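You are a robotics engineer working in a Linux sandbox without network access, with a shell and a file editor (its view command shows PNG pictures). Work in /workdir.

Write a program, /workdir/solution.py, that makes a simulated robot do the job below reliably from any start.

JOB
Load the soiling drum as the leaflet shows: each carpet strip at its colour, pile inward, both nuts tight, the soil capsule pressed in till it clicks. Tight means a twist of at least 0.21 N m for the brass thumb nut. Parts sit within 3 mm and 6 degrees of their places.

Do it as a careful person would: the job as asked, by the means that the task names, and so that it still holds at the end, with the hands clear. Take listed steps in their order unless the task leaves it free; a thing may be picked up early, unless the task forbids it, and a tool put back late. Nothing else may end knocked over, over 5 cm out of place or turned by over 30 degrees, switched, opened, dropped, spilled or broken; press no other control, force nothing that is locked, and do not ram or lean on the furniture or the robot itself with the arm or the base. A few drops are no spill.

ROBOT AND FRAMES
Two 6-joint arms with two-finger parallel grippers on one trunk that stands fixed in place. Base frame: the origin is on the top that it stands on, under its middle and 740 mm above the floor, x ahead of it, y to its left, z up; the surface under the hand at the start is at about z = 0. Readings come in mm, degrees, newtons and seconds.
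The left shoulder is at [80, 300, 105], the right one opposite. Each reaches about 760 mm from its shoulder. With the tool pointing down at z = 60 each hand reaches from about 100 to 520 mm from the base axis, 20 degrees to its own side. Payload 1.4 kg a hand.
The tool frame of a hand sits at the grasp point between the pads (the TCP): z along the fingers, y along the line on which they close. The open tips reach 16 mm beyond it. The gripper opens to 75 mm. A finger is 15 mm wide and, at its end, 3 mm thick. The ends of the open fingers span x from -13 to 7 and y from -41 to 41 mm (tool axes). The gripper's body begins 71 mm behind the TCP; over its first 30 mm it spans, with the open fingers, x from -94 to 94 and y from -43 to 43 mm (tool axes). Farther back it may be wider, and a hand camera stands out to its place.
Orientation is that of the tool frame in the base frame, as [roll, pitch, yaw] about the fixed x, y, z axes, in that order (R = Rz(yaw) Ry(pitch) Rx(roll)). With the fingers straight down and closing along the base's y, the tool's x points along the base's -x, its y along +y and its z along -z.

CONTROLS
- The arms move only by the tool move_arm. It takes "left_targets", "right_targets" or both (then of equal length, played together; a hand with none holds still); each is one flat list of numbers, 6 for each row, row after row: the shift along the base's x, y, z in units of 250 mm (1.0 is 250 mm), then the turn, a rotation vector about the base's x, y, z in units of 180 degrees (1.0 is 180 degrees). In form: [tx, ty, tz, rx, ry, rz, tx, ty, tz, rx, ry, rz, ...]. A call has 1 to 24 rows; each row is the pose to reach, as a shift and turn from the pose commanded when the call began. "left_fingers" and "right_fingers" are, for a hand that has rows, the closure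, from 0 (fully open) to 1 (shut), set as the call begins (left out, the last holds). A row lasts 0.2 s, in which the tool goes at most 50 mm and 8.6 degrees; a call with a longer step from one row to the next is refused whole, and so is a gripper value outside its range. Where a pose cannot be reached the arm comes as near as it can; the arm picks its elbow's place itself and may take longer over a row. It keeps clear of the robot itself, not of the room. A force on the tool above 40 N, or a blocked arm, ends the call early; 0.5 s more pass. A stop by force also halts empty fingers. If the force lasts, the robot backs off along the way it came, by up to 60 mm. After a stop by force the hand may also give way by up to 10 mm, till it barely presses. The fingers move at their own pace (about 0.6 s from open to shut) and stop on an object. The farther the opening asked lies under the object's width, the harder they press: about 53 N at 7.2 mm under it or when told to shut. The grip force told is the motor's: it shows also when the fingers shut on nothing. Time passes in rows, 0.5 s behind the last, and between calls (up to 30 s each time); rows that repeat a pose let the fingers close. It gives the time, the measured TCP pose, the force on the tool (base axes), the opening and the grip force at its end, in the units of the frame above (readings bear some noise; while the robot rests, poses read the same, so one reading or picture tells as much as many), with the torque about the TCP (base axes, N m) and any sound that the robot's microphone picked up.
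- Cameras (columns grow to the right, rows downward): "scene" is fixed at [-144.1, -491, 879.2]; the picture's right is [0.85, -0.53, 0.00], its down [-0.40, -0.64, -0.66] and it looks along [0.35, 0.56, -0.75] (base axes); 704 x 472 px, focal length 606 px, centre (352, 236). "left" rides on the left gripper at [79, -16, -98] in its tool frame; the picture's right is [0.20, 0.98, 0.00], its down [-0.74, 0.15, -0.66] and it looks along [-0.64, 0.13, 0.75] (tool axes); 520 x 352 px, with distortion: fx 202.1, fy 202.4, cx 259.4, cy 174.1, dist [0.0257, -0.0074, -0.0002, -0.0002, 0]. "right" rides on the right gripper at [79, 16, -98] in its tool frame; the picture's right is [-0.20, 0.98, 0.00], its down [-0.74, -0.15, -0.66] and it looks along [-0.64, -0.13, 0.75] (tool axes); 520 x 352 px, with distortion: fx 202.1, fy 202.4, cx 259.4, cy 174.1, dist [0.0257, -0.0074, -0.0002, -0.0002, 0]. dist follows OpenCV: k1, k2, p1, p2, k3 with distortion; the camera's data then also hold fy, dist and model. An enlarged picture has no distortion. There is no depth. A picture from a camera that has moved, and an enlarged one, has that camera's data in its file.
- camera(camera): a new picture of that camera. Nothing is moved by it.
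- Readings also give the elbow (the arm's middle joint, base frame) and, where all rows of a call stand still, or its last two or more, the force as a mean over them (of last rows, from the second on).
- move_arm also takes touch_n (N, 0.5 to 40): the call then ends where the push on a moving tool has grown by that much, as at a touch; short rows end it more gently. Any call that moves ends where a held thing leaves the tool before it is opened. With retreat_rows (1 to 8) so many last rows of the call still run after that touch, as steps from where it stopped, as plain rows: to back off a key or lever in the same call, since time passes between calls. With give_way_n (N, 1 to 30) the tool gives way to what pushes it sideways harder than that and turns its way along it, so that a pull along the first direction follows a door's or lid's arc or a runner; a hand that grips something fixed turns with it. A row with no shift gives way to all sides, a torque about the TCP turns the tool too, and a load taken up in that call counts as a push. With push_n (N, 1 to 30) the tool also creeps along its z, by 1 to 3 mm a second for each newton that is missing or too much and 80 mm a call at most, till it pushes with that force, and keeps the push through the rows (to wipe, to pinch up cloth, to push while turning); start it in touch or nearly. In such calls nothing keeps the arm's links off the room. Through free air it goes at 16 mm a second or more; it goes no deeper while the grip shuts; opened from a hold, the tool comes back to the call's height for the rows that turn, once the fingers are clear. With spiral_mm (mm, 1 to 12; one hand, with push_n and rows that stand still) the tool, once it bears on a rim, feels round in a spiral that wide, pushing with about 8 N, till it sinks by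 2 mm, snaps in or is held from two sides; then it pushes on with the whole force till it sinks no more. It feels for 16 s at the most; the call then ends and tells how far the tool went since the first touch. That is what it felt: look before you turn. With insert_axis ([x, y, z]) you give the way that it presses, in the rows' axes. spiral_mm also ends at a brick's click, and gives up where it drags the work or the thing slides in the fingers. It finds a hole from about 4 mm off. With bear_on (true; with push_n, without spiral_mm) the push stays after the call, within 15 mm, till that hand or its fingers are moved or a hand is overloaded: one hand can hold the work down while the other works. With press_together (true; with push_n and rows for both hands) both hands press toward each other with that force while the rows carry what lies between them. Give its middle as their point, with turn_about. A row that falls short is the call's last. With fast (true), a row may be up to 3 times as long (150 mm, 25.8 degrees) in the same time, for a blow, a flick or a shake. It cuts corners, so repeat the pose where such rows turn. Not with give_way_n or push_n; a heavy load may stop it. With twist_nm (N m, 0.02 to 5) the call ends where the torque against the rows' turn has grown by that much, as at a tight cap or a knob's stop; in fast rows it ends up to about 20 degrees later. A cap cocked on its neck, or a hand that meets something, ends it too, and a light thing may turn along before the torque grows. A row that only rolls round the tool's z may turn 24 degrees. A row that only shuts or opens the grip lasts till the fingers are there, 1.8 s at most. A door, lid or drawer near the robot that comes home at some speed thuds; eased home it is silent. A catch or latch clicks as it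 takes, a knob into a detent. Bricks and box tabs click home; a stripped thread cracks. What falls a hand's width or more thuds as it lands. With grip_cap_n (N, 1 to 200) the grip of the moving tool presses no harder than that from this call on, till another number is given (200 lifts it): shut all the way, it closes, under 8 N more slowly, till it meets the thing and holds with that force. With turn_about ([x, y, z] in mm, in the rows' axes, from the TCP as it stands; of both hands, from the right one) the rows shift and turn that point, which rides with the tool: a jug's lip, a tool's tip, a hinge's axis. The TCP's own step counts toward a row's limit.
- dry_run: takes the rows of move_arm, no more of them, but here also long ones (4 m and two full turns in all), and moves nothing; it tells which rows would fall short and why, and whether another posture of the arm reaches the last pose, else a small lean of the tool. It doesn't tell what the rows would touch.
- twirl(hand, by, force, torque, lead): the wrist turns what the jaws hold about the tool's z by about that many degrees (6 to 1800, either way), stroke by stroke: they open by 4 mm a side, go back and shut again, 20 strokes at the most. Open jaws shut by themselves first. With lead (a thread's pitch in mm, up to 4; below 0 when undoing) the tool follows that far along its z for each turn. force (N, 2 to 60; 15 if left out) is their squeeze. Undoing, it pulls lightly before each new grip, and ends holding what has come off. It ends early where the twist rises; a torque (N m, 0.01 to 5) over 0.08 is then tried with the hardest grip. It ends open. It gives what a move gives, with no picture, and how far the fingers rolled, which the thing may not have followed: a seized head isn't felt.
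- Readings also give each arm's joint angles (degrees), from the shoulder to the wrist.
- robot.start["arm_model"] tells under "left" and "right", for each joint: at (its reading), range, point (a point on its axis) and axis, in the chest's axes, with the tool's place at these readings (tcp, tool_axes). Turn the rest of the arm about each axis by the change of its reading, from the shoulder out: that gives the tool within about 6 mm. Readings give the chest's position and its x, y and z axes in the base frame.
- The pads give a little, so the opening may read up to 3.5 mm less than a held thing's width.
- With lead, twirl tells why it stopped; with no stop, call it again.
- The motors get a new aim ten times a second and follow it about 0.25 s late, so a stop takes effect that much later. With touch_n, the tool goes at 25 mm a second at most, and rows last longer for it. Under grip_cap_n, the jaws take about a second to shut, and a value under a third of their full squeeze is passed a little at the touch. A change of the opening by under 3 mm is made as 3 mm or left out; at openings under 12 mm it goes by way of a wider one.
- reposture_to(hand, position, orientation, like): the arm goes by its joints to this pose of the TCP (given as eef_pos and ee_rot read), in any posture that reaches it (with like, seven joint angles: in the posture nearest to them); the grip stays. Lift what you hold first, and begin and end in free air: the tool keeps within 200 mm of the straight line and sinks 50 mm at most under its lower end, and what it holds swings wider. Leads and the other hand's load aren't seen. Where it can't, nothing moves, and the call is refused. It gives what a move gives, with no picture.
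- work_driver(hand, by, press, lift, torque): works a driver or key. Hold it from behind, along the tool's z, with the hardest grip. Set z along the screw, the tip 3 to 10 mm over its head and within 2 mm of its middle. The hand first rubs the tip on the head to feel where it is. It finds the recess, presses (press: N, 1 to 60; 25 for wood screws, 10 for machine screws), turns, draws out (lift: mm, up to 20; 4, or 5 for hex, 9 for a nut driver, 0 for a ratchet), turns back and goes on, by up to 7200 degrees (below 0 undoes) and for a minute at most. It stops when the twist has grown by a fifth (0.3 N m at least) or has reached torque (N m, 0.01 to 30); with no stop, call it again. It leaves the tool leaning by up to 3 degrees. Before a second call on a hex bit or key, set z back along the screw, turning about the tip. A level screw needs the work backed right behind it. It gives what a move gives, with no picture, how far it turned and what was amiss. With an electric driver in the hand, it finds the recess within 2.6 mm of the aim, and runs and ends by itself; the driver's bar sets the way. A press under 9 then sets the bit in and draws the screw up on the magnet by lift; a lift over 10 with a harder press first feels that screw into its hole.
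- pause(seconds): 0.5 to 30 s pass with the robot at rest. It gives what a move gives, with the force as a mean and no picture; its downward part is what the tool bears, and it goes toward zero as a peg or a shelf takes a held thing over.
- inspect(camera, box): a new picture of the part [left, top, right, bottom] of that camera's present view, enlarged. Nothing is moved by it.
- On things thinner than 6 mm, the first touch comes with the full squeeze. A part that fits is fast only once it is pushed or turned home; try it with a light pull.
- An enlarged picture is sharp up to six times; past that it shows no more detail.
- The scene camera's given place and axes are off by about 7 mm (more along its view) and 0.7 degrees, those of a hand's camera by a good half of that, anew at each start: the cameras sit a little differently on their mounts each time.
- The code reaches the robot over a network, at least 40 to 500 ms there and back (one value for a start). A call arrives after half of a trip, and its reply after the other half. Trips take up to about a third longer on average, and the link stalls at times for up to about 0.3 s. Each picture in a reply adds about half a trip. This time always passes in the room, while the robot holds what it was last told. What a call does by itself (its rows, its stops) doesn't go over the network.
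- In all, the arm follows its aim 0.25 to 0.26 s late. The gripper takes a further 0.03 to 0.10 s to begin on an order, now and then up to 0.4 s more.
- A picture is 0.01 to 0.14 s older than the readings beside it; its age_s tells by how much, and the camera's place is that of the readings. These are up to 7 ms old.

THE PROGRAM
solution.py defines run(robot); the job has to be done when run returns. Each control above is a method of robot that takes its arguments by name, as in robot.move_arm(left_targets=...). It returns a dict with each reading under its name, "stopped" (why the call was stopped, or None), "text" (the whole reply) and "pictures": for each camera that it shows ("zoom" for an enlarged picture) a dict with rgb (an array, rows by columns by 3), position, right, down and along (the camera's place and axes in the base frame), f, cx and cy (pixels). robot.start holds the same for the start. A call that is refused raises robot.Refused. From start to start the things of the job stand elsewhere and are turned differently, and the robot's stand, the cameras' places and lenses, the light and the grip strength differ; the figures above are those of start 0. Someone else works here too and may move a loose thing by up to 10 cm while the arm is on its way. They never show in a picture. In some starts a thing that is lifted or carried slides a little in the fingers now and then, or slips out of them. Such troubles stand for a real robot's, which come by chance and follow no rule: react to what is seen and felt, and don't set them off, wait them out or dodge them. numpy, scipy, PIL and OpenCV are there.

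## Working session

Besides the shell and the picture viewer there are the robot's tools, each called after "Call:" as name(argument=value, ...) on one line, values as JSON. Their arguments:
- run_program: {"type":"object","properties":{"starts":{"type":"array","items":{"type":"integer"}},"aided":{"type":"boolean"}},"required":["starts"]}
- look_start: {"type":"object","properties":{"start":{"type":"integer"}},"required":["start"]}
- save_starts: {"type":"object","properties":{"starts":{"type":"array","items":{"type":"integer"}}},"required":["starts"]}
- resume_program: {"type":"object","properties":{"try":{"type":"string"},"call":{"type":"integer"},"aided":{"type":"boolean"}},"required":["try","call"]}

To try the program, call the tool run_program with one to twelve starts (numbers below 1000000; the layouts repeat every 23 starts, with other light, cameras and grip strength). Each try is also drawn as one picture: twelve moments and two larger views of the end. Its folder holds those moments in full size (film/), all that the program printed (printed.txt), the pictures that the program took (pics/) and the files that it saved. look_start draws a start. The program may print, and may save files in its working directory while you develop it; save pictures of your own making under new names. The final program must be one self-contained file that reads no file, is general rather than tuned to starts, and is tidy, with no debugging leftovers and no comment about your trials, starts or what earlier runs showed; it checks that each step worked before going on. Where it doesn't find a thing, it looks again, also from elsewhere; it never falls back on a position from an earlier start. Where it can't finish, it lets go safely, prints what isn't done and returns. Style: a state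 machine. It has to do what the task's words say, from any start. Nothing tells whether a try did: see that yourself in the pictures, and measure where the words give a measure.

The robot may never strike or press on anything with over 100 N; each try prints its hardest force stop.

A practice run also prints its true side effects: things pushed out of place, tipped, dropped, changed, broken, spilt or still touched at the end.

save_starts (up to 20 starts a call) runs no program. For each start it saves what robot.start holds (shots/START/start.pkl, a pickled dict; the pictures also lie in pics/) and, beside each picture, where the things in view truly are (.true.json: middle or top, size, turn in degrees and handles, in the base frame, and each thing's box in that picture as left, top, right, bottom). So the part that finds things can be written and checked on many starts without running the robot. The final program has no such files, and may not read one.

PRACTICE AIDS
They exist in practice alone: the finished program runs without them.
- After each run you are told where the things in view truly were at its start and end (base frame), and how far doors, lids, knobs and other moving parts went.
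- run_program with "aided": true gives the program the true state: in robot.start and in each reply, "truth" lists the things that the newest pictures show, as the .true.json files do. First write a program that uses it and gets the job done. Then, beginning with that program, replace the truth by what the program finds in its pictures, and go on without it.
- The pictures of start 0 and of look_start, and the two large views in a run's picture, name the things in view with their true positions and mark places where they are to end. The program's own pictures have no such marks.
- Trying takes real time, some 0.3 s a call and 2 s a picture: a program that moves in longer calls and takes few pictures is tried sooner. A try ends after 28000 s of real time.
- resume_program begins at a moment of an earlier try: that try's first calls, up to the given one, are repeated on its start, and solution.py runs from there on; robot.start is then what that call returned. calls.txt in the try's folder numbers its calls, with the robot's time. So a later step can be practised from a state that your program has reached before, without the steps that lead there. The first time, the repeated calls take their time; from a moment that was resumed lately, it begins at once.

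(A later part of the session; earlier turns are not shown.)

```bash
cd /workdir && cat src/10_geometry.py src/20_vision.py
```

```text
import copy

import cv2
import numpy as np
from scipy.optimize import least_squares
from scipy.spatial.transform import Rotation

# Lengths are in mm, angles in degrees, poses are 4 x 4 matrices.
# The world frame is the base frame, pinned to the drum once that has been found.

inv = np.linalg.inv
norm = np.linalg.norm
UP = np.array([0.0, 0.0, 1.0])


class Trouble(Exception):
    """A step did not work as planned."""


# ---------------------------------------------------------------- geometry

def pose(shift=(0, 0, 0), turn=(0, 0, 0)):
    """The pose with this origin and this rotation vector."""
    T = np.eye(4)
    T[:3, :3] = cv2.Rodrigues(np.radians(np.asarray(turn, float)))[0]
    T[:3, 3] = shift
    return T


def rx(angle):
    return pose(turn=(angle, 0, 0))


def ry(angle):
    return pose(turn=(0, angle, 0))


def rz(angle):
    return pose(turn=(0, 0, angle))


def at(x=0.0, y=0.0, z=0.0):
    return pose((x, y, z))


def turn_of(R):
    return Rotation.from_matrix(R[:3, :3]).as_rotvec(degrees=True)


def gap(A, B):
    """Shift and turn, in world axes, that take pose A to pose B."""
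    return np.r_[B[:3, 3] - A[:3, 3], turn_of(B[:3, :3] @ A[:3, :3].T)]


def nudged(T, step):
    """T shifted, and turned about its own origin, in world axes."""
    out = pose(turn=step[3:]) @ T
    out[:3, 3] = T[:3, 3] + step[:3]
    return out


def apply(T, points):
    return np.asarray(points, float) @ T[:3, :3].T + T[:3, 3]


def unit(v):
    v = np.asarray(v, float)
    return v / (norm(v, axis=-1, keepdims=True) + 1e-12)


def wrap(angle, period=360.0):
    return (angle + period / 2) % period - period / 2


def bearing(v):
    return np.degrees(np.arctan2(v[1], v[0]))


def heading(angle):
    return np.array([np.cos(np.radians(angle)), np.sin(np.radians(angle)), 0.0])


def tilt_of(T):
    return np.degrees(np.arccos(np.clip(abs(T[2, 2]), 0, 1)))


def upright(T):
    """T with its z axis set straight up."""
    return pose(T[:3, 3]) @ rz(bearing(T[:3, 0]))


def grid(*axes):
    return np.stack(np.meshgrid(*axes, indexing="ij"), -1).reshape(-1, len(axes))


def span(half, step):
    n = int(np.ceil(half / step))
    return np.arange(-n, n + 1) * float(step)


FINGERS_DOWN = ry(180)
# ---------------------------------------------------------------- pictures and outlines
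# An outline is an array of edge samples in a thing's own frame. Each row holds a point, the
# edge's direction, a direction to its inner side, and the colour that grows toward that side.

ANY = (0, 0, 0)
RED = (1, -1, 0)
YELLOW = (0.5, 0.5, -1)
WARM = (1, 0, -1)
TAN = (0.15, 0, -0.85)
GREEN = (-1, 1, 0)
BLUE = (-1, 0, 1)
DARK = (-0.33, -0.33, -0.33)
PALE = (0.33, 0.33, 0.33)


def samples(points, along, inward, colour):
    return np.hstack(np.broadcast_arrays(*[np.atleast_2d(np.asarray(a, float))
                                           for a in (points, along, inward, colour)]))


def placed(T, outline):
    R = T[:3, :3].T
    return samples(apply(T, outline[:, :3]), outline[:, 3:6] @ R, outline[:, 6:9] @ R, outline[:, 9:])


def line(a, b, inward, colour, count):
    a, b = np.array(a, float), np.array(b, float)
    return samples(np.linspace(a, b, count), unit(b - a), inward, colour)


def spokes(count):
    return np.array([heading(a) for a in (np.arange(count) + 0.5) * 360 / count])


def circle(radius, z, colour, count, hollow=False):
    out = spokes(count)
    return samples(out * radius + UP * z, np.cross(UP, out), out if hollow else -out, colour)


def cylinder(eye, radius, bottom, top, colour, count, hollow=False, sides=0):
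    """The silhouette of an upright cylinder, or of a bore, from an eye above it."""
    out = spokes(count)
    facing = (out @ eye > radius) != hollow
    rim = circle(radius, top, colour, count, hollow)
    rim[facing, 2] = bottom
    parts = [rim]
    if sides and norm(eye[:2]) > 2 * radius:
        for way in (-1, 1):
            n = heading(bearing(eye) + way * np.degrees(np.arccos(radius / norm(eye[:2]))))
            parts.append(line(n * radius + UP * (bottom + 2), n * radius + UP * (top - 2), -n, colour, sides))
    return np.vstack(parts)


def box(eye, low, high, colour):
    """The silhouette of a box."""
    corners = np.array([low, high], float)
    facing = np.array([eye < corners[0], eye > corners[1]])
    parts = []
    for axis, a, b in ((0, 1, 2), (1, 2, 0), (2, 0, 1)):
        for i, j in grid((0, 1), (0, 1)):
            if facing[i, a] != facing[j, b]:
                ends = corners.mean(0) + 0.9 * (corners - corners.mean(0))
                ends[:, a], ends[:, b] = corners[i, a], corners[j, b]
                count = int(8 + np.ptp(ends[:, axis]) / 8)
                parts.append(line(*ends, corners.mean(0) - ends.mean(0), colour, count))
    return np.vstack(parts)


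def beside(eye, outline, low, high):
    """The samples whose lines of sight miss this box."""
    depths = (np.array([low, high])[:, None] - eye) / (outline[:, :3] - eye + 1e-9)
    return outline[depths.min(0).max(1) > depths.max(0).min(1)]


def ball(eye, middle, radius, colour, count):
    ray = unit(eye - middle)
    a = unit(np.cross(ray, (0.1, 1, 0)))
    out = spokes(count)[:, :2] @ np.array([a, np.cross(ray, a)])
    sine = radius / norm(eye - middle)
    return samples(middle + radius * (out * np.sqrt(1 - sine ** 2) + ray * sine), np.cross(ray, out), -out, colour)


class View:
    """A picture with the pose of its camera."""

    def __init__(self, picture, T=None):
        self.image = picture["rgb"].astype(np.float32)
        self.size = np.array(self.image.shape[1::-1])
        self.f = np.array([picture["f"], picture.get("fy", picture["f"])])
        self.centre = np.array([picture["cx"], picture["cy"]]) - 0.5
        self.dist = np.array(picture.get("dist", np.zeros(5)), float)
        if T is None:
            axes = np.array([picture["right"], picture["down"], picture["along"]]).T
            T = pose(picture["position"], turn_of(axes))
        self.T = T

    @property
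    def eye(self):
        return self.T[:3, 3]

    def tints(self):
        """The same view with light and shade taken out."""
        view = copy.copy(self)
        smooth = cv2.GaussianBlur(self.image, (0, 0), 0.8)
        view.image = 300 * smooth / (smooth.sum(-1, keepdims=True) + 30)
        return view

    def project(self, points):
        local = (np.asarray(points, float) - self.eye) @ self.T[:3, :3]
        xy = local[..., :2] / np.maximum(local[..., 2:], 1.0)
        r2 = np.minimum((xy ** 2).sum(-1, keepdims=True), 3.5)
        return xy * (1 + self.dist[0] * r2 + self.dist[1] * r2 ** 2) * self.f + self.centre

    def rays(self, pixels):
        xy = (np.atleast_2d(pixels) - self.centre) / self.f
        r2 = (xy ** 2).sum(-1, keepdims=True)
        xy = xy / (1 + self.dist[0] * r2 + self.dist[1] * r2 ** 2)
        return np.c_[xy, np.ones(len(xy))] @ self.T[:3, :3].T

    def on_level(self, pixels, z):
        """Where the rays through these pixels meet the height z."""
        rays = self.rays(pixels)
        return self.eye + rays * ((z - self.eye[2]) / np.minimum(rays[:, 2], -1e-3))[:, None]

    def scale(self, point):
        """Pixels to the millimetre at this point."""
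        return self.f[0] / max((np.asarray(point) - self.eye) @ self.T[:3, 2], 1.0)

    def inside(self, pixels, margin=3):
        return ((pixels >= margin) & (pixels <= self.size - 1 - margin)).all(-1)

    def read(self, pixels, image=None, how=cv2.INTER_LINEAR):
        """The picture's values at these pixels."""
        image = self.image if image is None else image
        flat = np.clip(pixels, -9, 9999).reshape(-1, 2).astype(np.float32)
        block = np.resize(flat, (len(flat) // 512 + 1, 512, 2))
        values = cv2.remap(image, block, None, how, borderMode=cv2.BORDER_REPLICATE)
        return values.reshape(-1, *image.shape[2:])[:len(flat)].reshape(pixels.shape[:-1] + image.shape[2:])

    def normals(self, outline):
        """Pixels and inward picture normals of an outline in world axes."""
        pixels = self.project(outline[:, :3])
        along = unit(self.project(outline[:, :3] + 0.1 * outline[:, 3:6]) - pixels)
        normal = along[:, ::-1] * (1, -1)
        inward = self.project(outline[:, :3] + 0.1 * outline[:, 6:9]) - pixels
        return pixels, normal * np.where((normal * inward).sum(1) < 0, -1, 1)[:, None]

    def edges(self, outline, reach, contrast):
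        """The best edge within reach pixels of each sample: seen, found, its pixel, its normal."""
        pixels, normal = self.normals(outline)
        steps = span(reach + 1.5, 0.5)
        across = pixels[:, None] + normal[:, None] * steps[None, :, None]
        along = (normal[:, ::-1] * (1, -1))[:, None]
        profile = np.mean([self.read(across + along * k, how=cv2.INTER_CUBIC) for k in (-1.5, -0.5, 0.5, 1.5)], 0)
        rise = strength(profile[:, 4:] - profile[:, :-4], outline[:, None, 9:])
        steps = steps[2:-2]
        peak = (rise[:, 1:-1] >= rise[:, :-2]) & (rise[:, 1:-1] >= rise[:, 2:]) & (rise[:, 1:-1] > contrast)
        merit = np.where(peak, np.sqrt(np.abs(rise[:, 1:-1])) / (1 + (steps[1:-1] / reach) ** 2), 0)
        best = merit.argmax(1) + 1
        before, top, after = (rise[np.arange(len(best)), best + k] for k in (-1, 0, 1))
        offset = steps[best] + 0.25 * (before - after) / np.minimum(before - 2 * top + after, -1e-6)
        seen = self.inside(pixels)
        return seen, seen & peak.any(1), pixels + normal * offset[:, None], normal


def strength(change, colour):
    return np.where(colour.any(-1), (change * colour).sum(-1), norm(change, axis=-1) * 0.6)


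def search(view, shape, poses, step):
    """The one of these poses at which the shape's outline lies best on the picture's edges."""
    poses = np.array(poses)
    middle = poses[len(poses) // 2]
    outline = shape(apply(inv(middle), view.eye))
    blur = max(0.8, 0.5 * step * view.scale(middle[:3, 3]))
    smooth = cv2.GaussianBlur(view.image, (0, 0), blur)
    slope_x = cv2.Sobel(smooth, cv2.CV_32F, 1, 0, scale=blur * 2.5 / 8)
    slope_y = cv2.Sobel(smooth, cv2.CV_32F, 0, 1, scale=blur * 2.5 / 8)
    scores = []
    for batch in np.array_split(poses, len(poses) // 500 + 1):
        def pixels_of(points):
            return view.project(points @ batch[:, :3, :3].transpose(0, 2, 1) + batch[:, None, :3, 3])
        pixels = pixels_of(outline[:, :3])
        normal = unit(pixels_of(outline[:, :3] + outline[:, 3:6]) - pixels)[..., ::-1] * (1, -1)
        inward = pixels_of(outline[:, :3] + 0.1 * outline[:, 6:9]) - pixels
        normal *= np.sign((normal * inward).sum(-1, keepdims=True))
        change = view.read(pixels, slope_x) * normal[..., :1] + view.read(pixels, slope_y) * normal[..., 1:]
        scores.append((np.tanh(strength(change, outline[:, 9:]) / 30) * view.inside(pixels)).mean(1))
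    return poses[np.concatenate(scores).argmax()]


def around(T, step, x=0, y=0, z=0, yaws=(0,), rolls=(0,), pitches=(0,)):
    """Poses on a grid round T, in its own axes."""
    steps = grid(span(x, step), span(y, step), span(z, step), rolls, pitches, yaws)
    poses = np.tile(np.eye(4), (len(steps), 1, 1))
    poses[:, :3, :3] = Rotation.from_euler("xyz", steps[:, 3:], degrees=True).as_matrix()
    poses[:, :3, 3] = steps[:, :3]
    return T @ poses


class Fit:
    """A pose fitted to the edges in one or more pictures, held to a guess by its spread."""

    def __init__(self, sights, guess, spread, reaches=(2.0, 1.0, 0.5), start=None, contrast=8):
        self.T = guess if start is None else start
        firmness = 1 / np.array(spread, float) ** 2
        for reach in reaches:
            matches = [self._match(view, shape, reach, contrast) for view, shape in sights]
            for _ in range(4):
                rows, errors, widths = (np.concatenate(a) for a in zip(*[self._errors(*m[1:]) for m in matches]))
                weights = 1 / (1 + (errors / widths) ** 2) ** 2
                off = inv(guess) @ self.T
                self.information = (rows.T * weights) @ rows + np.diag(firmness)
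                pull = (rows.T * weights) @ errors + firmness * np.r_[off[:3, 3], turn_of(off)]
                step = -np.linalg.solve(self.information, pull)
                self.T = self.T @ pose(step[:3], step[3:])
        self.hits = int((np.abs(errors) < 1.5 * widths).sum())
        self.share = self.hits / max(sum(m[0] for m in matches), 1)

    def _match(self, view, shape, reach, contrast):
        outline = shape(apply(inv(self.T), view.eye))
        reach = max(1.5, reach * view.scale(apply(self.T, outline[:, :3].mean(0))))
        seen, found, pixels, normals = view.edges(placed(self.T, outline), reach, contrast)
        return seen.sum(), view, outline[found, :3], pixels[found], normals[found], 0.2 + reach / 4

    def _errors(self, view, points, pixels, normals, width):
        def error(shift):
            return ((view.project(apply(self.T, points + shift)) - pixels) * normals).sum(1)
        errors = error(0)
        slope = np.stack([(error(0.01 * axis) - errors) / 0.01 for axis in np.eye(3)], 1)
        return np.c_[slope, np.radians(np.cross(points, slope))], errors, np.full(len(errors), width)

    def doubt(self, point=(0, 0, 0)):
        """How far this point of the thing would be off if the edges were off by a pixel."""
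        lever = np.c_[np.eye(3), np.radians(np.cross(np.eye(3), point)).T]
        return float(np.sqrt(np.trace(lever @ inv(self.information) @ lever.T)))
```

```bash
cd /workdir && cat src/30_things.py src/40_arm.py
```

```text
# ---------------------------------------------------------------- the parts' shapes

FLANGE_Z, FLANGE_R, MARK_R = 78.0, 98.0, 85.6
FLOOR_Z, SLOT_R, GUIDE_Z, COLLAR_Z = 6.0, 55.3, 77.0, 81.5
STUD_R, STUD_TOP = 86.5, 122.0
STRIP_LENGTH, RACK_Z = 86.0, 91.0
TUMBLER_Z, CORE_R, BALL_R = 19.3, 16.0, 9.1
BALLS = np.array([UP * TUMBLER_Z + 14.5 * heading(60 * k) + UP * 10.25 * (-1) ** k for k in range(6)])
RING_INNER, RING_OUTER, RING_HEIGHT = 68.7, 78.5, 16.0
LID_R, LID_THICK, KNOB_R, KNOB_TOP = 98.0, 5.0, 17.0, 34.0
NUT_R, NUT_HEIGHT = 13.6, 20.0
HEAD_R, HEAD_HEIGHT, CAPSULE_LENGTH, HOLDER_Z = 13.0, 16.0, 60.0, 64.0
RACK = {colour: [at(x, y, RACK_Z) for x in (46, 0, -46)] for colour, y in (("cream", 90), ("red", 0))}


def finger_shape(opening):
    def shape(eye):
        parts = []
        for way in (-1, 1):
            def point(thickness, z):
                return 6, way * (opening / 2 + thickness), z
            parts += [line(point(3.4, 12), point(7.1, -9), (0, -way, 0), DARK, 14),
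                      line(point(8.5, -14), point(12.6, -24), (0, -way, 0), DARK, 8),
                      line(point(1.5, 15.6), point(2.1, 15.6), -UP, DARK, 4)]
        return np.vstack(parts)
    return shape


def drum_outline():
    """The flange's rim and its six marks. The drum's x axis points at a cream mark."""
    parts = [circle(FLANGE_R, FLANGE_Z, ANY, 72)]
    for k in range(6):
        colour = RED if k % 2 else YELLOW
        for way in (-1, 1):
            sides = [line((5 * way, -14.5, 0), (5 * way, 14.5, 0), (-way, 0, 0), colour, 10),
                     line((-3, 17 * way, 0), (3, 17 * way, 0), (0, -way, 0), colour, 4)]
            parts.append(placed(rz(60 * k) @ at(MARK_R, 0, FLANGE_Z), np.vstack(sides)))
    return np.vstack(parts)


DRUM_OUTLINE = drum_outline()


def drum_shape(eye):
    return DRUM_OUTLINE


def studs_shape(eye):
    parts = []
    for y in (-STUD_R, STUD_R):
        stud = cylinder(eye - (0, y, 0), 3.0, FLANGE_Z + 6, STUD_TOP, ANY, 8, sides=10)
        parts.append(placed(at(0, y), stud[stud[:, 2] > FLANGE_Z + 6]))
    return np.vstack(parts)


def strip_edge_shape(eye):
    """A strip seen edge on. Its origin is the middle of the backing's top, x points the way the pile faces."""
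    near = np.sign(eye[1])
    parts = [line((-1, 25 * near, -STRIP_LENGTH), (1, 25 * near, -STRIP_LENGTH), UP, WARM, 10),
             line((3, 19 * near, 3 - STRIP_LENGTH), (7, 19 * near, 3 - STRIP_LENGTH), UP, WARM, 3),
             line((3, -19.5 * near, -2.5), (7, -19.5 * near, -2.5), -UP, WARM, 4),
             line((-1.5, 23 * near, 0), (-1.5, 9 * near, 0), (1, 0, 0), WARM, 5)]
    for x in (-1.5, 1.5):
        parts.append(line((x, 25 * near, 1 - STRIP_LENGTH), (x, 25 * near, -3), (-x, 0, 0), WARM, 14))
    if eye[0] > 0:
        parts.append(line((-1, -25 * near, 0), (1, -25 * near, 0), -UP, WARM, 6))
    else:
        parts += [line((-1.5, 22 * near, -STRIP_LENGTH), (-1.5, -22 * near, -STRIP_LENGTH), (1, 0, 0), WARM, 8),
                  line((9, 19 * near, 6 - STRIP_LENGTH), (9, 19 * near, -6), (-1, 0, 0), WARM, 8)]
    return np.vstack(parts)


def strip_top_shape(eye):
    parts = []
    for way in (-1, 1):
        parts.append(line((-1, 25 * way, 0), (1, 25 * way, 0), (0, -way, 0), WARM, 4))
    z = 0 if eye[0] > 0 else FLANGE_Z - FLOOR_Z - STRIP_LENGTH
    return np.vstack(parts + [line((-1.5, -20, z), (-1.5, 20, z), (1, 0, 0), WARM, 10)])


def strip_face_shape(eye):
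    """The upper part of a strip, seen from before or behind."""
    far = -1.5 * np.sign(eye[0])
    parts = [line((far, -23, 0), (far, 23, 0), (-far, 0, 0), WARM, 12)]
    for way in (-1, 1):
        x = far if eye[1] * way > 25 else -far
        parts.append(line((x, 25 * way, -2), (x, 25 * way, -30), (0, -way, 0), TAN, 8))
    return np.vstack(parts)


def pile_colour(view, T):
    """The colour of the pile of the strip at T, or None."""
    red, green, blue = np.median(view.read(view.project(apply(T, grid((3, 5, 7), span(16, 2), (-2,))))), 0)
    if red < 1.25 * blue:
        return None
    return "red" if red - green > 1.8 * (green - blue) else "cream"


def rack_outline():
    """The six strips' backings and the red piles. The rack's x axis points the way the piles face."""
    parts = []
    for colour, places in RACK.items():
        for T in places:
            edges = [line((-1.5, -22, 0), (-1.5, 22, 0), -UP, ANY, 6)]
            for way in (-1, 1):
                edges.append(line((0, 25 * way, -3), (0, 25 * way, -36), (0, -way, 0), TAN, 4))
                if colour == "red":
                    edges.append(line((5, 20 * way, -5), (5, 20 * way, -30), (0, -way, 0), RED, 2))
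            parts.append(placed(T, np.vstack(edges)))
    return np.vstack(parts)


RACK_OUTLINE = rack_outline()


def rack_shape(eye):
    return RACK_OUTLINE


def tumbler_shape(eye):
    """The tumbler's balls. It stands on three; its x axis points at one of the upper ones."""
    parts = []
    for middle in BALLS:
        rim = ball(eye, middle, BALL_R, YELLOW, 20)
        rays = unit(rim[:, :3] - eye)
        for other, radius in [(UP * TUMBLER_Z, CORE_R)] + [(b, BALL_R - 0.1) for b in BALLS]:
            covered = norm(np.cross(rays, other - eye), axis=1) < radius
            if radius == CORE_R:
                covered &= norm(rim[:, :3] - eye, axis=1) > norm(other - eye) - 14
            rim, rays = rim[~covered], rays[~covered]
        parts.append(rim)
    return np.vstack(parts)


def ring_shape(eye):
    return np.vstack([cylinder(eye, RING_OUTER, 0, RING_HEIGHT, RED, 60),
                      cylinder(eye, RING_INNER, 0, RING_HEIGHT, RED, 60, hollow=True)])


def knob_shape(eye):
    return cylinder(eye, KNOB_R, LID_THICK, KNOB_TOP, DARK, 36, sides=6)


def holes_shape(eye):
    """The pale rims of the lid's holes, which lie on its y axis."""
    rims = np.vstack([circle(6.2, LID_THICK, PALE, 20), circle(4.1, LID_THICK, PALE, 12, hollow=True)])
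    return np.vstack([placed(at(0, y), rims) for y in (-STUD_R, STUD_R)])


def lid_shape(eye):
    return np.vstack([knob_shape(eye), holes_shape(eye), cylinder(eye, LID_R, 0, LID_THICK, ANY, 48)])


def nut_shape(eye):
    return np.vstack([circle(NUT_R, NUT_HEIGHT, YELLOW, 40), circle(3.3, NUT_HEIGHT - 1, DARK, 12)])


def capsule_shape(eye):
    """The capsule's green head. The origin is the middle of its top."""
    return cylinder(eye, HEAD_R, -HEAD_HEIGHT, -0.7, GREEN, 48, sides=3)


# ---------------------------------------------------------------- finding things by colour

HUES = {"red": (-22, 11), "orange": (8, 29), "yellow": (29, 64), "green": (85, 170)}


def colour_mask(view, name, saturation=0.42, value=45):
    hsv = cv2.cvtColor(cv2.GaussianBlur(view.image, (0, 0), 0.8), cv2.COLOR_RGB2HSV)
    low, high = HUES[name]
    return ((hsv[..., 0] - low) % 360 < high - low) & (hsv[..., 1] > saturation) & (hsv[..., 2] > value)


def dark_mask(view):
    grey = cv2.GaussianBlur(view.image, (0, 0), 0.8).max(-1)
    return grey < 0.55 * np.median(grey[:len(grey) // 2])


def merged(mask, pixels):
    return cv2.morphologyEx(mask.astype(np.uint8), cv2.MORPH_CLOSE, np.ones((pixels, pixels), np.uint8))


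def blobs(view, mask, z, least, most):
    """The mask's patches as points at the height z, those with a face between least and most mm2."""
    count, labels, stats, middles = cv2.connectedComponentsWithStats(mask.astype(np.uint8))
    found = []
    for i in range(1, count):
        middle = view.on_level(middles[i], z)[0]
        face = stats[i, cv2.CC_STAT_AREA] / view.scale(middle) ** 2
        if least < face < most and stats[i, cv2.CC_STAT_AREA] > 8 and on_bench(middle):
            found.append(view.on_level(np.argwhere(labels == i)[:, ::-1], z))
    return found


def on_bench(point):
    """Whether a point lies in the part of the top that the arms can work on."""
    return 20 < point[0] < 600 and min(norm(point[:2] - (60, 300)), norm(point[:2] - (60, -300))) < 600


def find_drum(view):
    """Each red patch may be a mark; the drum is where rim and marks then fit."""
    fits = []
    for patch in blobs(view, colour_mask(view, "red"), FLANGE_Z, 90, 600):
        middle = patch.mean(0)
        across = bearing(np.linalg.eigh(np.cov(patch[:, :2].T))[1][:, 0])
        for yaw in (across, across + 180):
            poses = [pose(view.eye + (middle - view.eye) * (1 + further)) @ rz(yaw + turn)
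                     @ pose(turn=(roll, pitch, 0)) @ at(MARK_R, 0, -FLANGE_Z)
                     for further, turn, roll, pitch in grid(span(0.18, 0.03), span(12, 3), span(3, 3), span(6, 3))]
            start = search(view, drum_shape, poses, 4.0)
            fits.append(Fit([(view, drum_shape)], start, (20, 20, 20, 3, 3, 5), (6, 4, 3, 1.5, 1)))
    fits = [fit for fit in fits if fit.share > 0.5 and fit.hits > 100 and tilt_of(fit.T) < 10]
    return max(fits, key=lambda fit: fit.hits).T if fits else None


def find_rack(view):
    """The largest red patch is the row of red strips."""
    patches = blobs(view, colour_mask(view, "red", value=25), RACK_Z - 20, 700, 9000)
    if not patches:
        return None
    middle = max(patches, key=len).mean(0)
    coarse = search(view, rack_shape, around(at(*middle[:2]), 5, 55, 55, 0, span(178, 5)), 5)
    fine = search(view, rack_shape, around(coarse, 2, 10, 6, 8, span(4, 2)), 2)
    fit = Fit([(view, rack_shape)], fine, (10, 10, 5, 1, 1, 3), (4, 3, 2))
    dbg('rack', P6(coarse), P6(fit.T), fit.hits, fit.share)
    return fit.T if fit.share > 0.55 and fit.hits > 50 else None
# ---------------------------------------------------------------- arms

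JOINTS = [0, 1, 3, 4, 5, 6]
FULL_OPENING = 75.0
FINGERTIP = 16.0
SAFE_Z = 160.0


def rodrigues(axis, angles):
    """Rotations about one axis, one for each angle."""
    K = np.cross(np.eye(3), axis)
    a = np.radians(angles)[:, None, None]
    return np.eye(3) + np.sin(a) * K + (1 - np.cos(a)) * (K @ K)


class Chain:
    """An arm's kinematics as the robot tells them."""

    def __init__(self, model, chest):
        self.home = np.array(model["at"])[JOINTS]
        self.limits = np.array(model["range"])[JOINTS]
        self.points = np.array(model["point"])[JOINTS] + chest
        self.axes = unit(np.array(model["axis"])[JOINTS])
        self.tool = pose(np.array(model["tcp"]) + chest, turn_of(np.array(model["tool_axes"]).T))

    def forward(self, q):
        """Tool poses and Jacobians for rows of joint angles."""
        T = np.tile(np.eye(4), (len(q), 1, 1))
        axes, points = [], []
        for i, (axis, point) in enumerate(zip(self.axes, self.points)):
            axes.append(T[:, :3, :3] @ axis)
            points.append(T[:, :3, :3] @ point + T[:, :3, 3])
            link = np.tile(np.eye(4), (len(q), 1, 1))
            link[:, :3, :3] = rodrigues(axis, q[:, i] - self.home[i])
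            link[:, :3, 3] = point - link[:, :3, :3] @ point
            T = T @ link
        T = T @ self.tool
        axes, points = np.stack(axes, 2), np.stack(points, 2)
        return T, np.concatenate([np.radians(np.cross(axes, T[:, :3, 3:] - points, axis=1)), axes], 1)

    def solve(self, target, q, forward=None):
        """Joint angles for a pose, searched from q, or None."""
        for _ in range(30):
            T, J = (a[0] for a in (forward or self.forward)(q[None]))
            error = gap(T, target)
            if np.abs(error).max() < 0.01:
                return q
            step = np.linalg.solve(J.T @ J + 1e-3 * np.eye(6), J.T @ error)
            q = q + step * min(1, 25 / np.abs(step).max())
        return None


class Arm:
    """One arm. Its poses are true ones: the readings corrected by what its camera has seen."""

    # Spread of the error terms: joint offsets, stand, tool offset, camera turn, sag and play.
    SPREAD = np.r_[[2.0] * 6, [15.0] * 3, [1.2] * 3, [1.2] * 3, [0.5] * 3, [0.3] * 4, [0.15] * 6]

    def __init__(self, rig, side):
        self.rig, self.side = rig, side
        start = rig.reply
        self.chain = Chain(start["arm_model"][side], np.array(start["chest position"]))
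        self.foot = self.chain.points[0] * (1, 1, 0)
        self.terms = np.zeros(len(self.SPREAD))
        self.sightings = []
        self.fix = np.eye(4)
        self.play = np.zeros(6)
        self.q = self.chain.home
        self.update()
        self.optics = start["pictures"][side]
        self.mount = inv(self.reading) @ View(self.optics).T

    # ---- readings and the error model

    def update(self):
        reply = self.rig.reply
        turn = Rotation.from_euler("xyz", reply[self.side + "_ee_rot"], degrees=True)
        self.reading = pose(reply[self.side + "_eef_pos"], turn.as_rotvec(degrees=True))
        q = np.array(reply[self.side + "_joint angles"])[JOINTS]
        refined = self.chain.solve(self.reading, q)
        q = q if refined is None else refined
        self.play = np.clip(self.play + (q - self.q) / 0.15, -1, 1)
        self.q = q
        self.width = reply[self.side + "_width"]
        self.force = np.array(reply[self.side + "_wrist_force"])

    def model(self, q, play=0.0, terms=None):
        """True tool poses, and Jacobians, for rows of joint readings."""
        terms = self.terms if terms is None else terms
        J = self.chain.forward(q)[1]
        sag = J[:, 2] * np.r_[0, terms[18:22], 0]
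        T = self.chain.forward(q + terms[:6] + sag + terms[22:] * play)[0]
        stand = pose(self.foot + terms[6:9], terms[9:12]) @ pose(-self.foot)
        return stand @ T @ pose(terms[12:15]), J

    def lens(self, terms=None):
        """The camera's pose in the tool frame."""
        turn = (self.terms if terms is None else terms)[15:18]
        return pose((6, 0, 5), turn) @ pose((-6, 0, -5)) @ self.mount

    @property
    def tool(self):
        return self.fix @ self.model(self.q[None], self.play)[0][0]

    @property
    def camera(self):
        return self.tool @ self.lens()

    def sighted(self, camera, learn):
        """Take the camera's true pose, as found from the drum, for this posture."""
        if learn and all(np.abs(self.q - q).max() > 3 for q, _, _ in self.sightings):
            self.sightings.append((self.q, self.play, camera))
            self.calibrate()
        self.fix = camera @ inv(self.model(self.q[None], self.play)[0][0] @ self.lens())

    def calibrate(self):
        q, play, cameras = (np.array(a) for a in zip(*self.sightings))
        focus = inv(self.mount) @ at(z=50)

        def misfit(terms):
            off = inv(cameras @ focus) @ self.model(q, play, terms)[0] @ self.lens(terms) @ focus
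            turn = Rotation.from_matrix(off[:, :3, :3]).as_rotvec(degrees=True)
            error = np.c_[off[:, :3, 3] / 0.4, turn / 0.2]
            return np.r_[(error / (1 + (error / 4) ** 2) ** 0.25).ravel(), terms / self.SPREAD]

        self.terms = least_squares(misfit, self.terms, x_scale=self.SPREAD, max_nfev=8).x

    # ---- planning

    def joints_for(self, target, margin=2.5, near=None):
        """The joint readings at which the tool truly has this pose, or None."""
        if near is None:
            near = self.chain.home.copy()
            azimuth = bearing(target[:3, 3] - self.foot)
            near[0] += azimuth * self.chain.axes[0, 2]
            near[5] += wrap(bearing(-target[:3, 0]) - azimuth) * np.sign(self.chain.axes[5, 2])
        q = self.chain.solve(inv(self.fix) @ target, near, self.model)
        low, high = self.chain.limits.T
        return q if q is not None and (q > low + margin).all() and (q < high - margin).all() else None

    def reaches(self, *targets, margin=2.5):
        return all(self.joints_for(T, margin) is not None for T in targets)

    def azimuth(self, point):
        return bearing(np.asarray(point) - self.foot)

    def leaned(self, point, yaw, lean):
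        """The pose at point with the fingers down, turned by yaw, leaning away from the shoulder."""
        return pose(point, -lean * heading(self.azimuth(point) + 90)) @ rz(yaw) @ FINGERS_DOWN

    def station(self, inward, radius, z, lean):
        """A pose at this radius from the foot, swung toward the other arm by inward."""
        yaw = -inward * np.sign(self.foot[1])
        return self.leaned(self.foot + radius * heading(yaw) + UP * z, yaw, lean)

    def eased(self, T, pivot=None, margin=3.0):
        """T with as little extra lean, about the pivot, as the wrist needs."""
        pivot = T[:3, 3] if pivot is None else pivot
        for lean in [*range(8), *range(8, 61, 3)]:
            leaning = pose(pivot, -lean * heading(self.azimuth(pivot) + 90)) @ pose(-pivot) @ T
            if self.reaches(leaning, margin=margin):
                return leaning
        raise Trouble("a place is out of the %s arm's reach" % self.side)

    def raised(self, T, z):
        return self.eased(at(z=z - T[2, 3]) @ T)

    # ---- moving

    def send(self, rows, **options):
        """Play rows of shifts and turns, counted from the present command."""
        rows = np.asarray(rows, float) / ([250.0] * 3 + [180.0] * 3)
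        return self.rig.call("move_arm", **{self.side + "_targets": rows.ravel().tolist()}, **options)

    def follow(self, joints, **options):
        """Pass through these joint readings. True if nothing stopped the arm."""
        path = self.chain.forward(np.array(joints))[0]
        origin = self.chain.forward(self.q[None])[0][0]
        for first in range(0, len(path), 23):
            part = path[first:first + 23]
            if self.send([gap(origin, T) for T in [*part, part[-1]]], **options)["stopped"]:
                return False
            origin = part[-1]
        return True

    def travel(self, *targets, stride=38.0):
        """Swing by the joints through these poses."""
        joints, q = [], self.q
        for target in targets:
            goal = self.joints_for(target, 1.0)
            if goal is None:
                raise Trouble("a pose is out of the %s arm's reach" % self.side)
            fine = np.linspace(q, goal, 41)
            path = self.chain.forward(fine)[0]
            steps = np.array([gap(a, b) for a, b in zip(path, path[1:])])
            pace = np.maximum(norm(steps[:, :3], axis=1) / stride, norm(steps[:, 3:], axis=1) / 7.5).max()
            joints += list(np.linspace(q, goal, int(pace * 40) + 2)[1:])
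            q = goal
        far = norm(gap(self.tool, targets[-1])[:3]) > 100
        if not self.follow(joints):
            raise Trouble("the %s arm was stopped on its way" % self.side)
        if far:
            self.fix = np.eye(4)

    def glide(self, target, stride=15.0, **options):
        """Go to a pose in a straight line. True if nothing stopped the arm."""
        now = self.fix @ self.model(self.q[None])[0][0]
        step = gap(self.tool, target)
        count = int(max(norm(step[:3]) / stride, norm(step[3:]) / 5)) + 1
        joints = [self.q]
        for i in range(1, count + 1):
            joints.append(self.joints_for(nudged(now, step * i / count), -1.0, joints[-1]))
            if joints[-1] is None:
                raise Trouble("a line is out of the %s arm's reach" % self.side)
        return self.follow(joints[1:], **options)

    def settle(self, target, within=1.0, tries=4):
        """Glide to a pose and take out what friction leaves, by the readings."""
        for i in range(tries):
            error = gap(self.tool, target)
            if norm(error[:3]) < within and norm(error[3:]) < 0.6 * within:
                break
            if not self.glide(nudged(self.tool, error * (0.75 if i else 1.0))):
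                raise Trouble("the %s hand met something" % self.side)

    def lower(self, target, stride=5.0, touch=8.0):
        """Go down to a pose, ready to meet something. Returns how far the hand stays above it."""
        self.glide(target, stride, touch_n=touch)
        return self.tool[2, 3] - target[2, 3]

    def rise(self, z=SAFE_Z):
        """Go straight up to at least this height."""
        if self.tool[2, 3] < z - 3:
            self.glide(self.raised(self.tool, z), 20)

    def shift(self, step, **options):
        return self.glide(nudged(self.tool, np.r_[step, 0, 0, 0]), **options)

    def grip(self, opening, force=200.0):
        closure = float(np.clip(1 - opening / FULL_OPENING, 0, 1))
        self.send(np.zeros((5, 6)), grip_cap_n=force, **{self.side + "_fingers": closure})
        return self.width

    # ---- looking

    def look(self, points=None, most=4.0):
        """A picture of the hand's camera, enlarged round these points if there are any."""
        plain = View(self.optics, self.camera)
        if points is not None:
            pixels = np.clip(plain.project(points), 0, plain.size)
            low, high = pixels.min(0), pixels.max(0)
            zoom = min(most, (plain.size / (high - low + 1)).min())
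            if zoom > 1.2:
                half = plain.size / zoom / 2
                middle = np.clip((low + high) / 2, half, plain.size - half)
                box = np.round(np.r_[middle - half, middle + half]).astype(int).tolist()
                return View(self.rig.robot.inspect(camera=self.side, box=box)["pictures"]["zoom"], plain.T)
        return View(self.rig.robot.camera(camera=self.side)["pictures"][self.side], plain.T)

    def find_fingers(self):
        """Measure where the camera sits from the outline of the fingertips. True if they were seen."""
        sights = []
        for opening in (20, FULL_OPENING):
            shape = finger_shape(self.grip(opening))
            view = self.look(apply(self.tool, grid((6,), (-60, 60), (-25, 20))))
            view.T = self.mount
            sights.append((view, shape))
        start = search(*sights[0], around(np.eye(4), 1.5, 9, 9, 9), 1.5)
        fit = Fit(sights, np.eye(4), (5, 5, 5, 0.5, 0.5, 0.5), (3, 2, 1, 0.5, 0.3), start)
        dbg('fingers', self.side, P6(fit.T), fit.share)
        if fit.share > 0.7:
            self.mount = inv(fit.T) @ self.mount
        return fit.share > 0.7


class Rig:
    """The robot: its calls and its arms."""

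    def __init__(self, robot):
        self.robot = robot
        self.reply = robot.start
        self.left, self.right = Arm(self, "left"), Arm(self, "right")

    def call(self, name, **arguments):
        try:
            self.reply = getattr(self.robot, name)(**arguments)
        except self.robot.Refused as refusal:
            raise Trouble("%s was refused: %s" % (name, refusal))
        self.left.update()
        self.right.update()
        return self.reply
```

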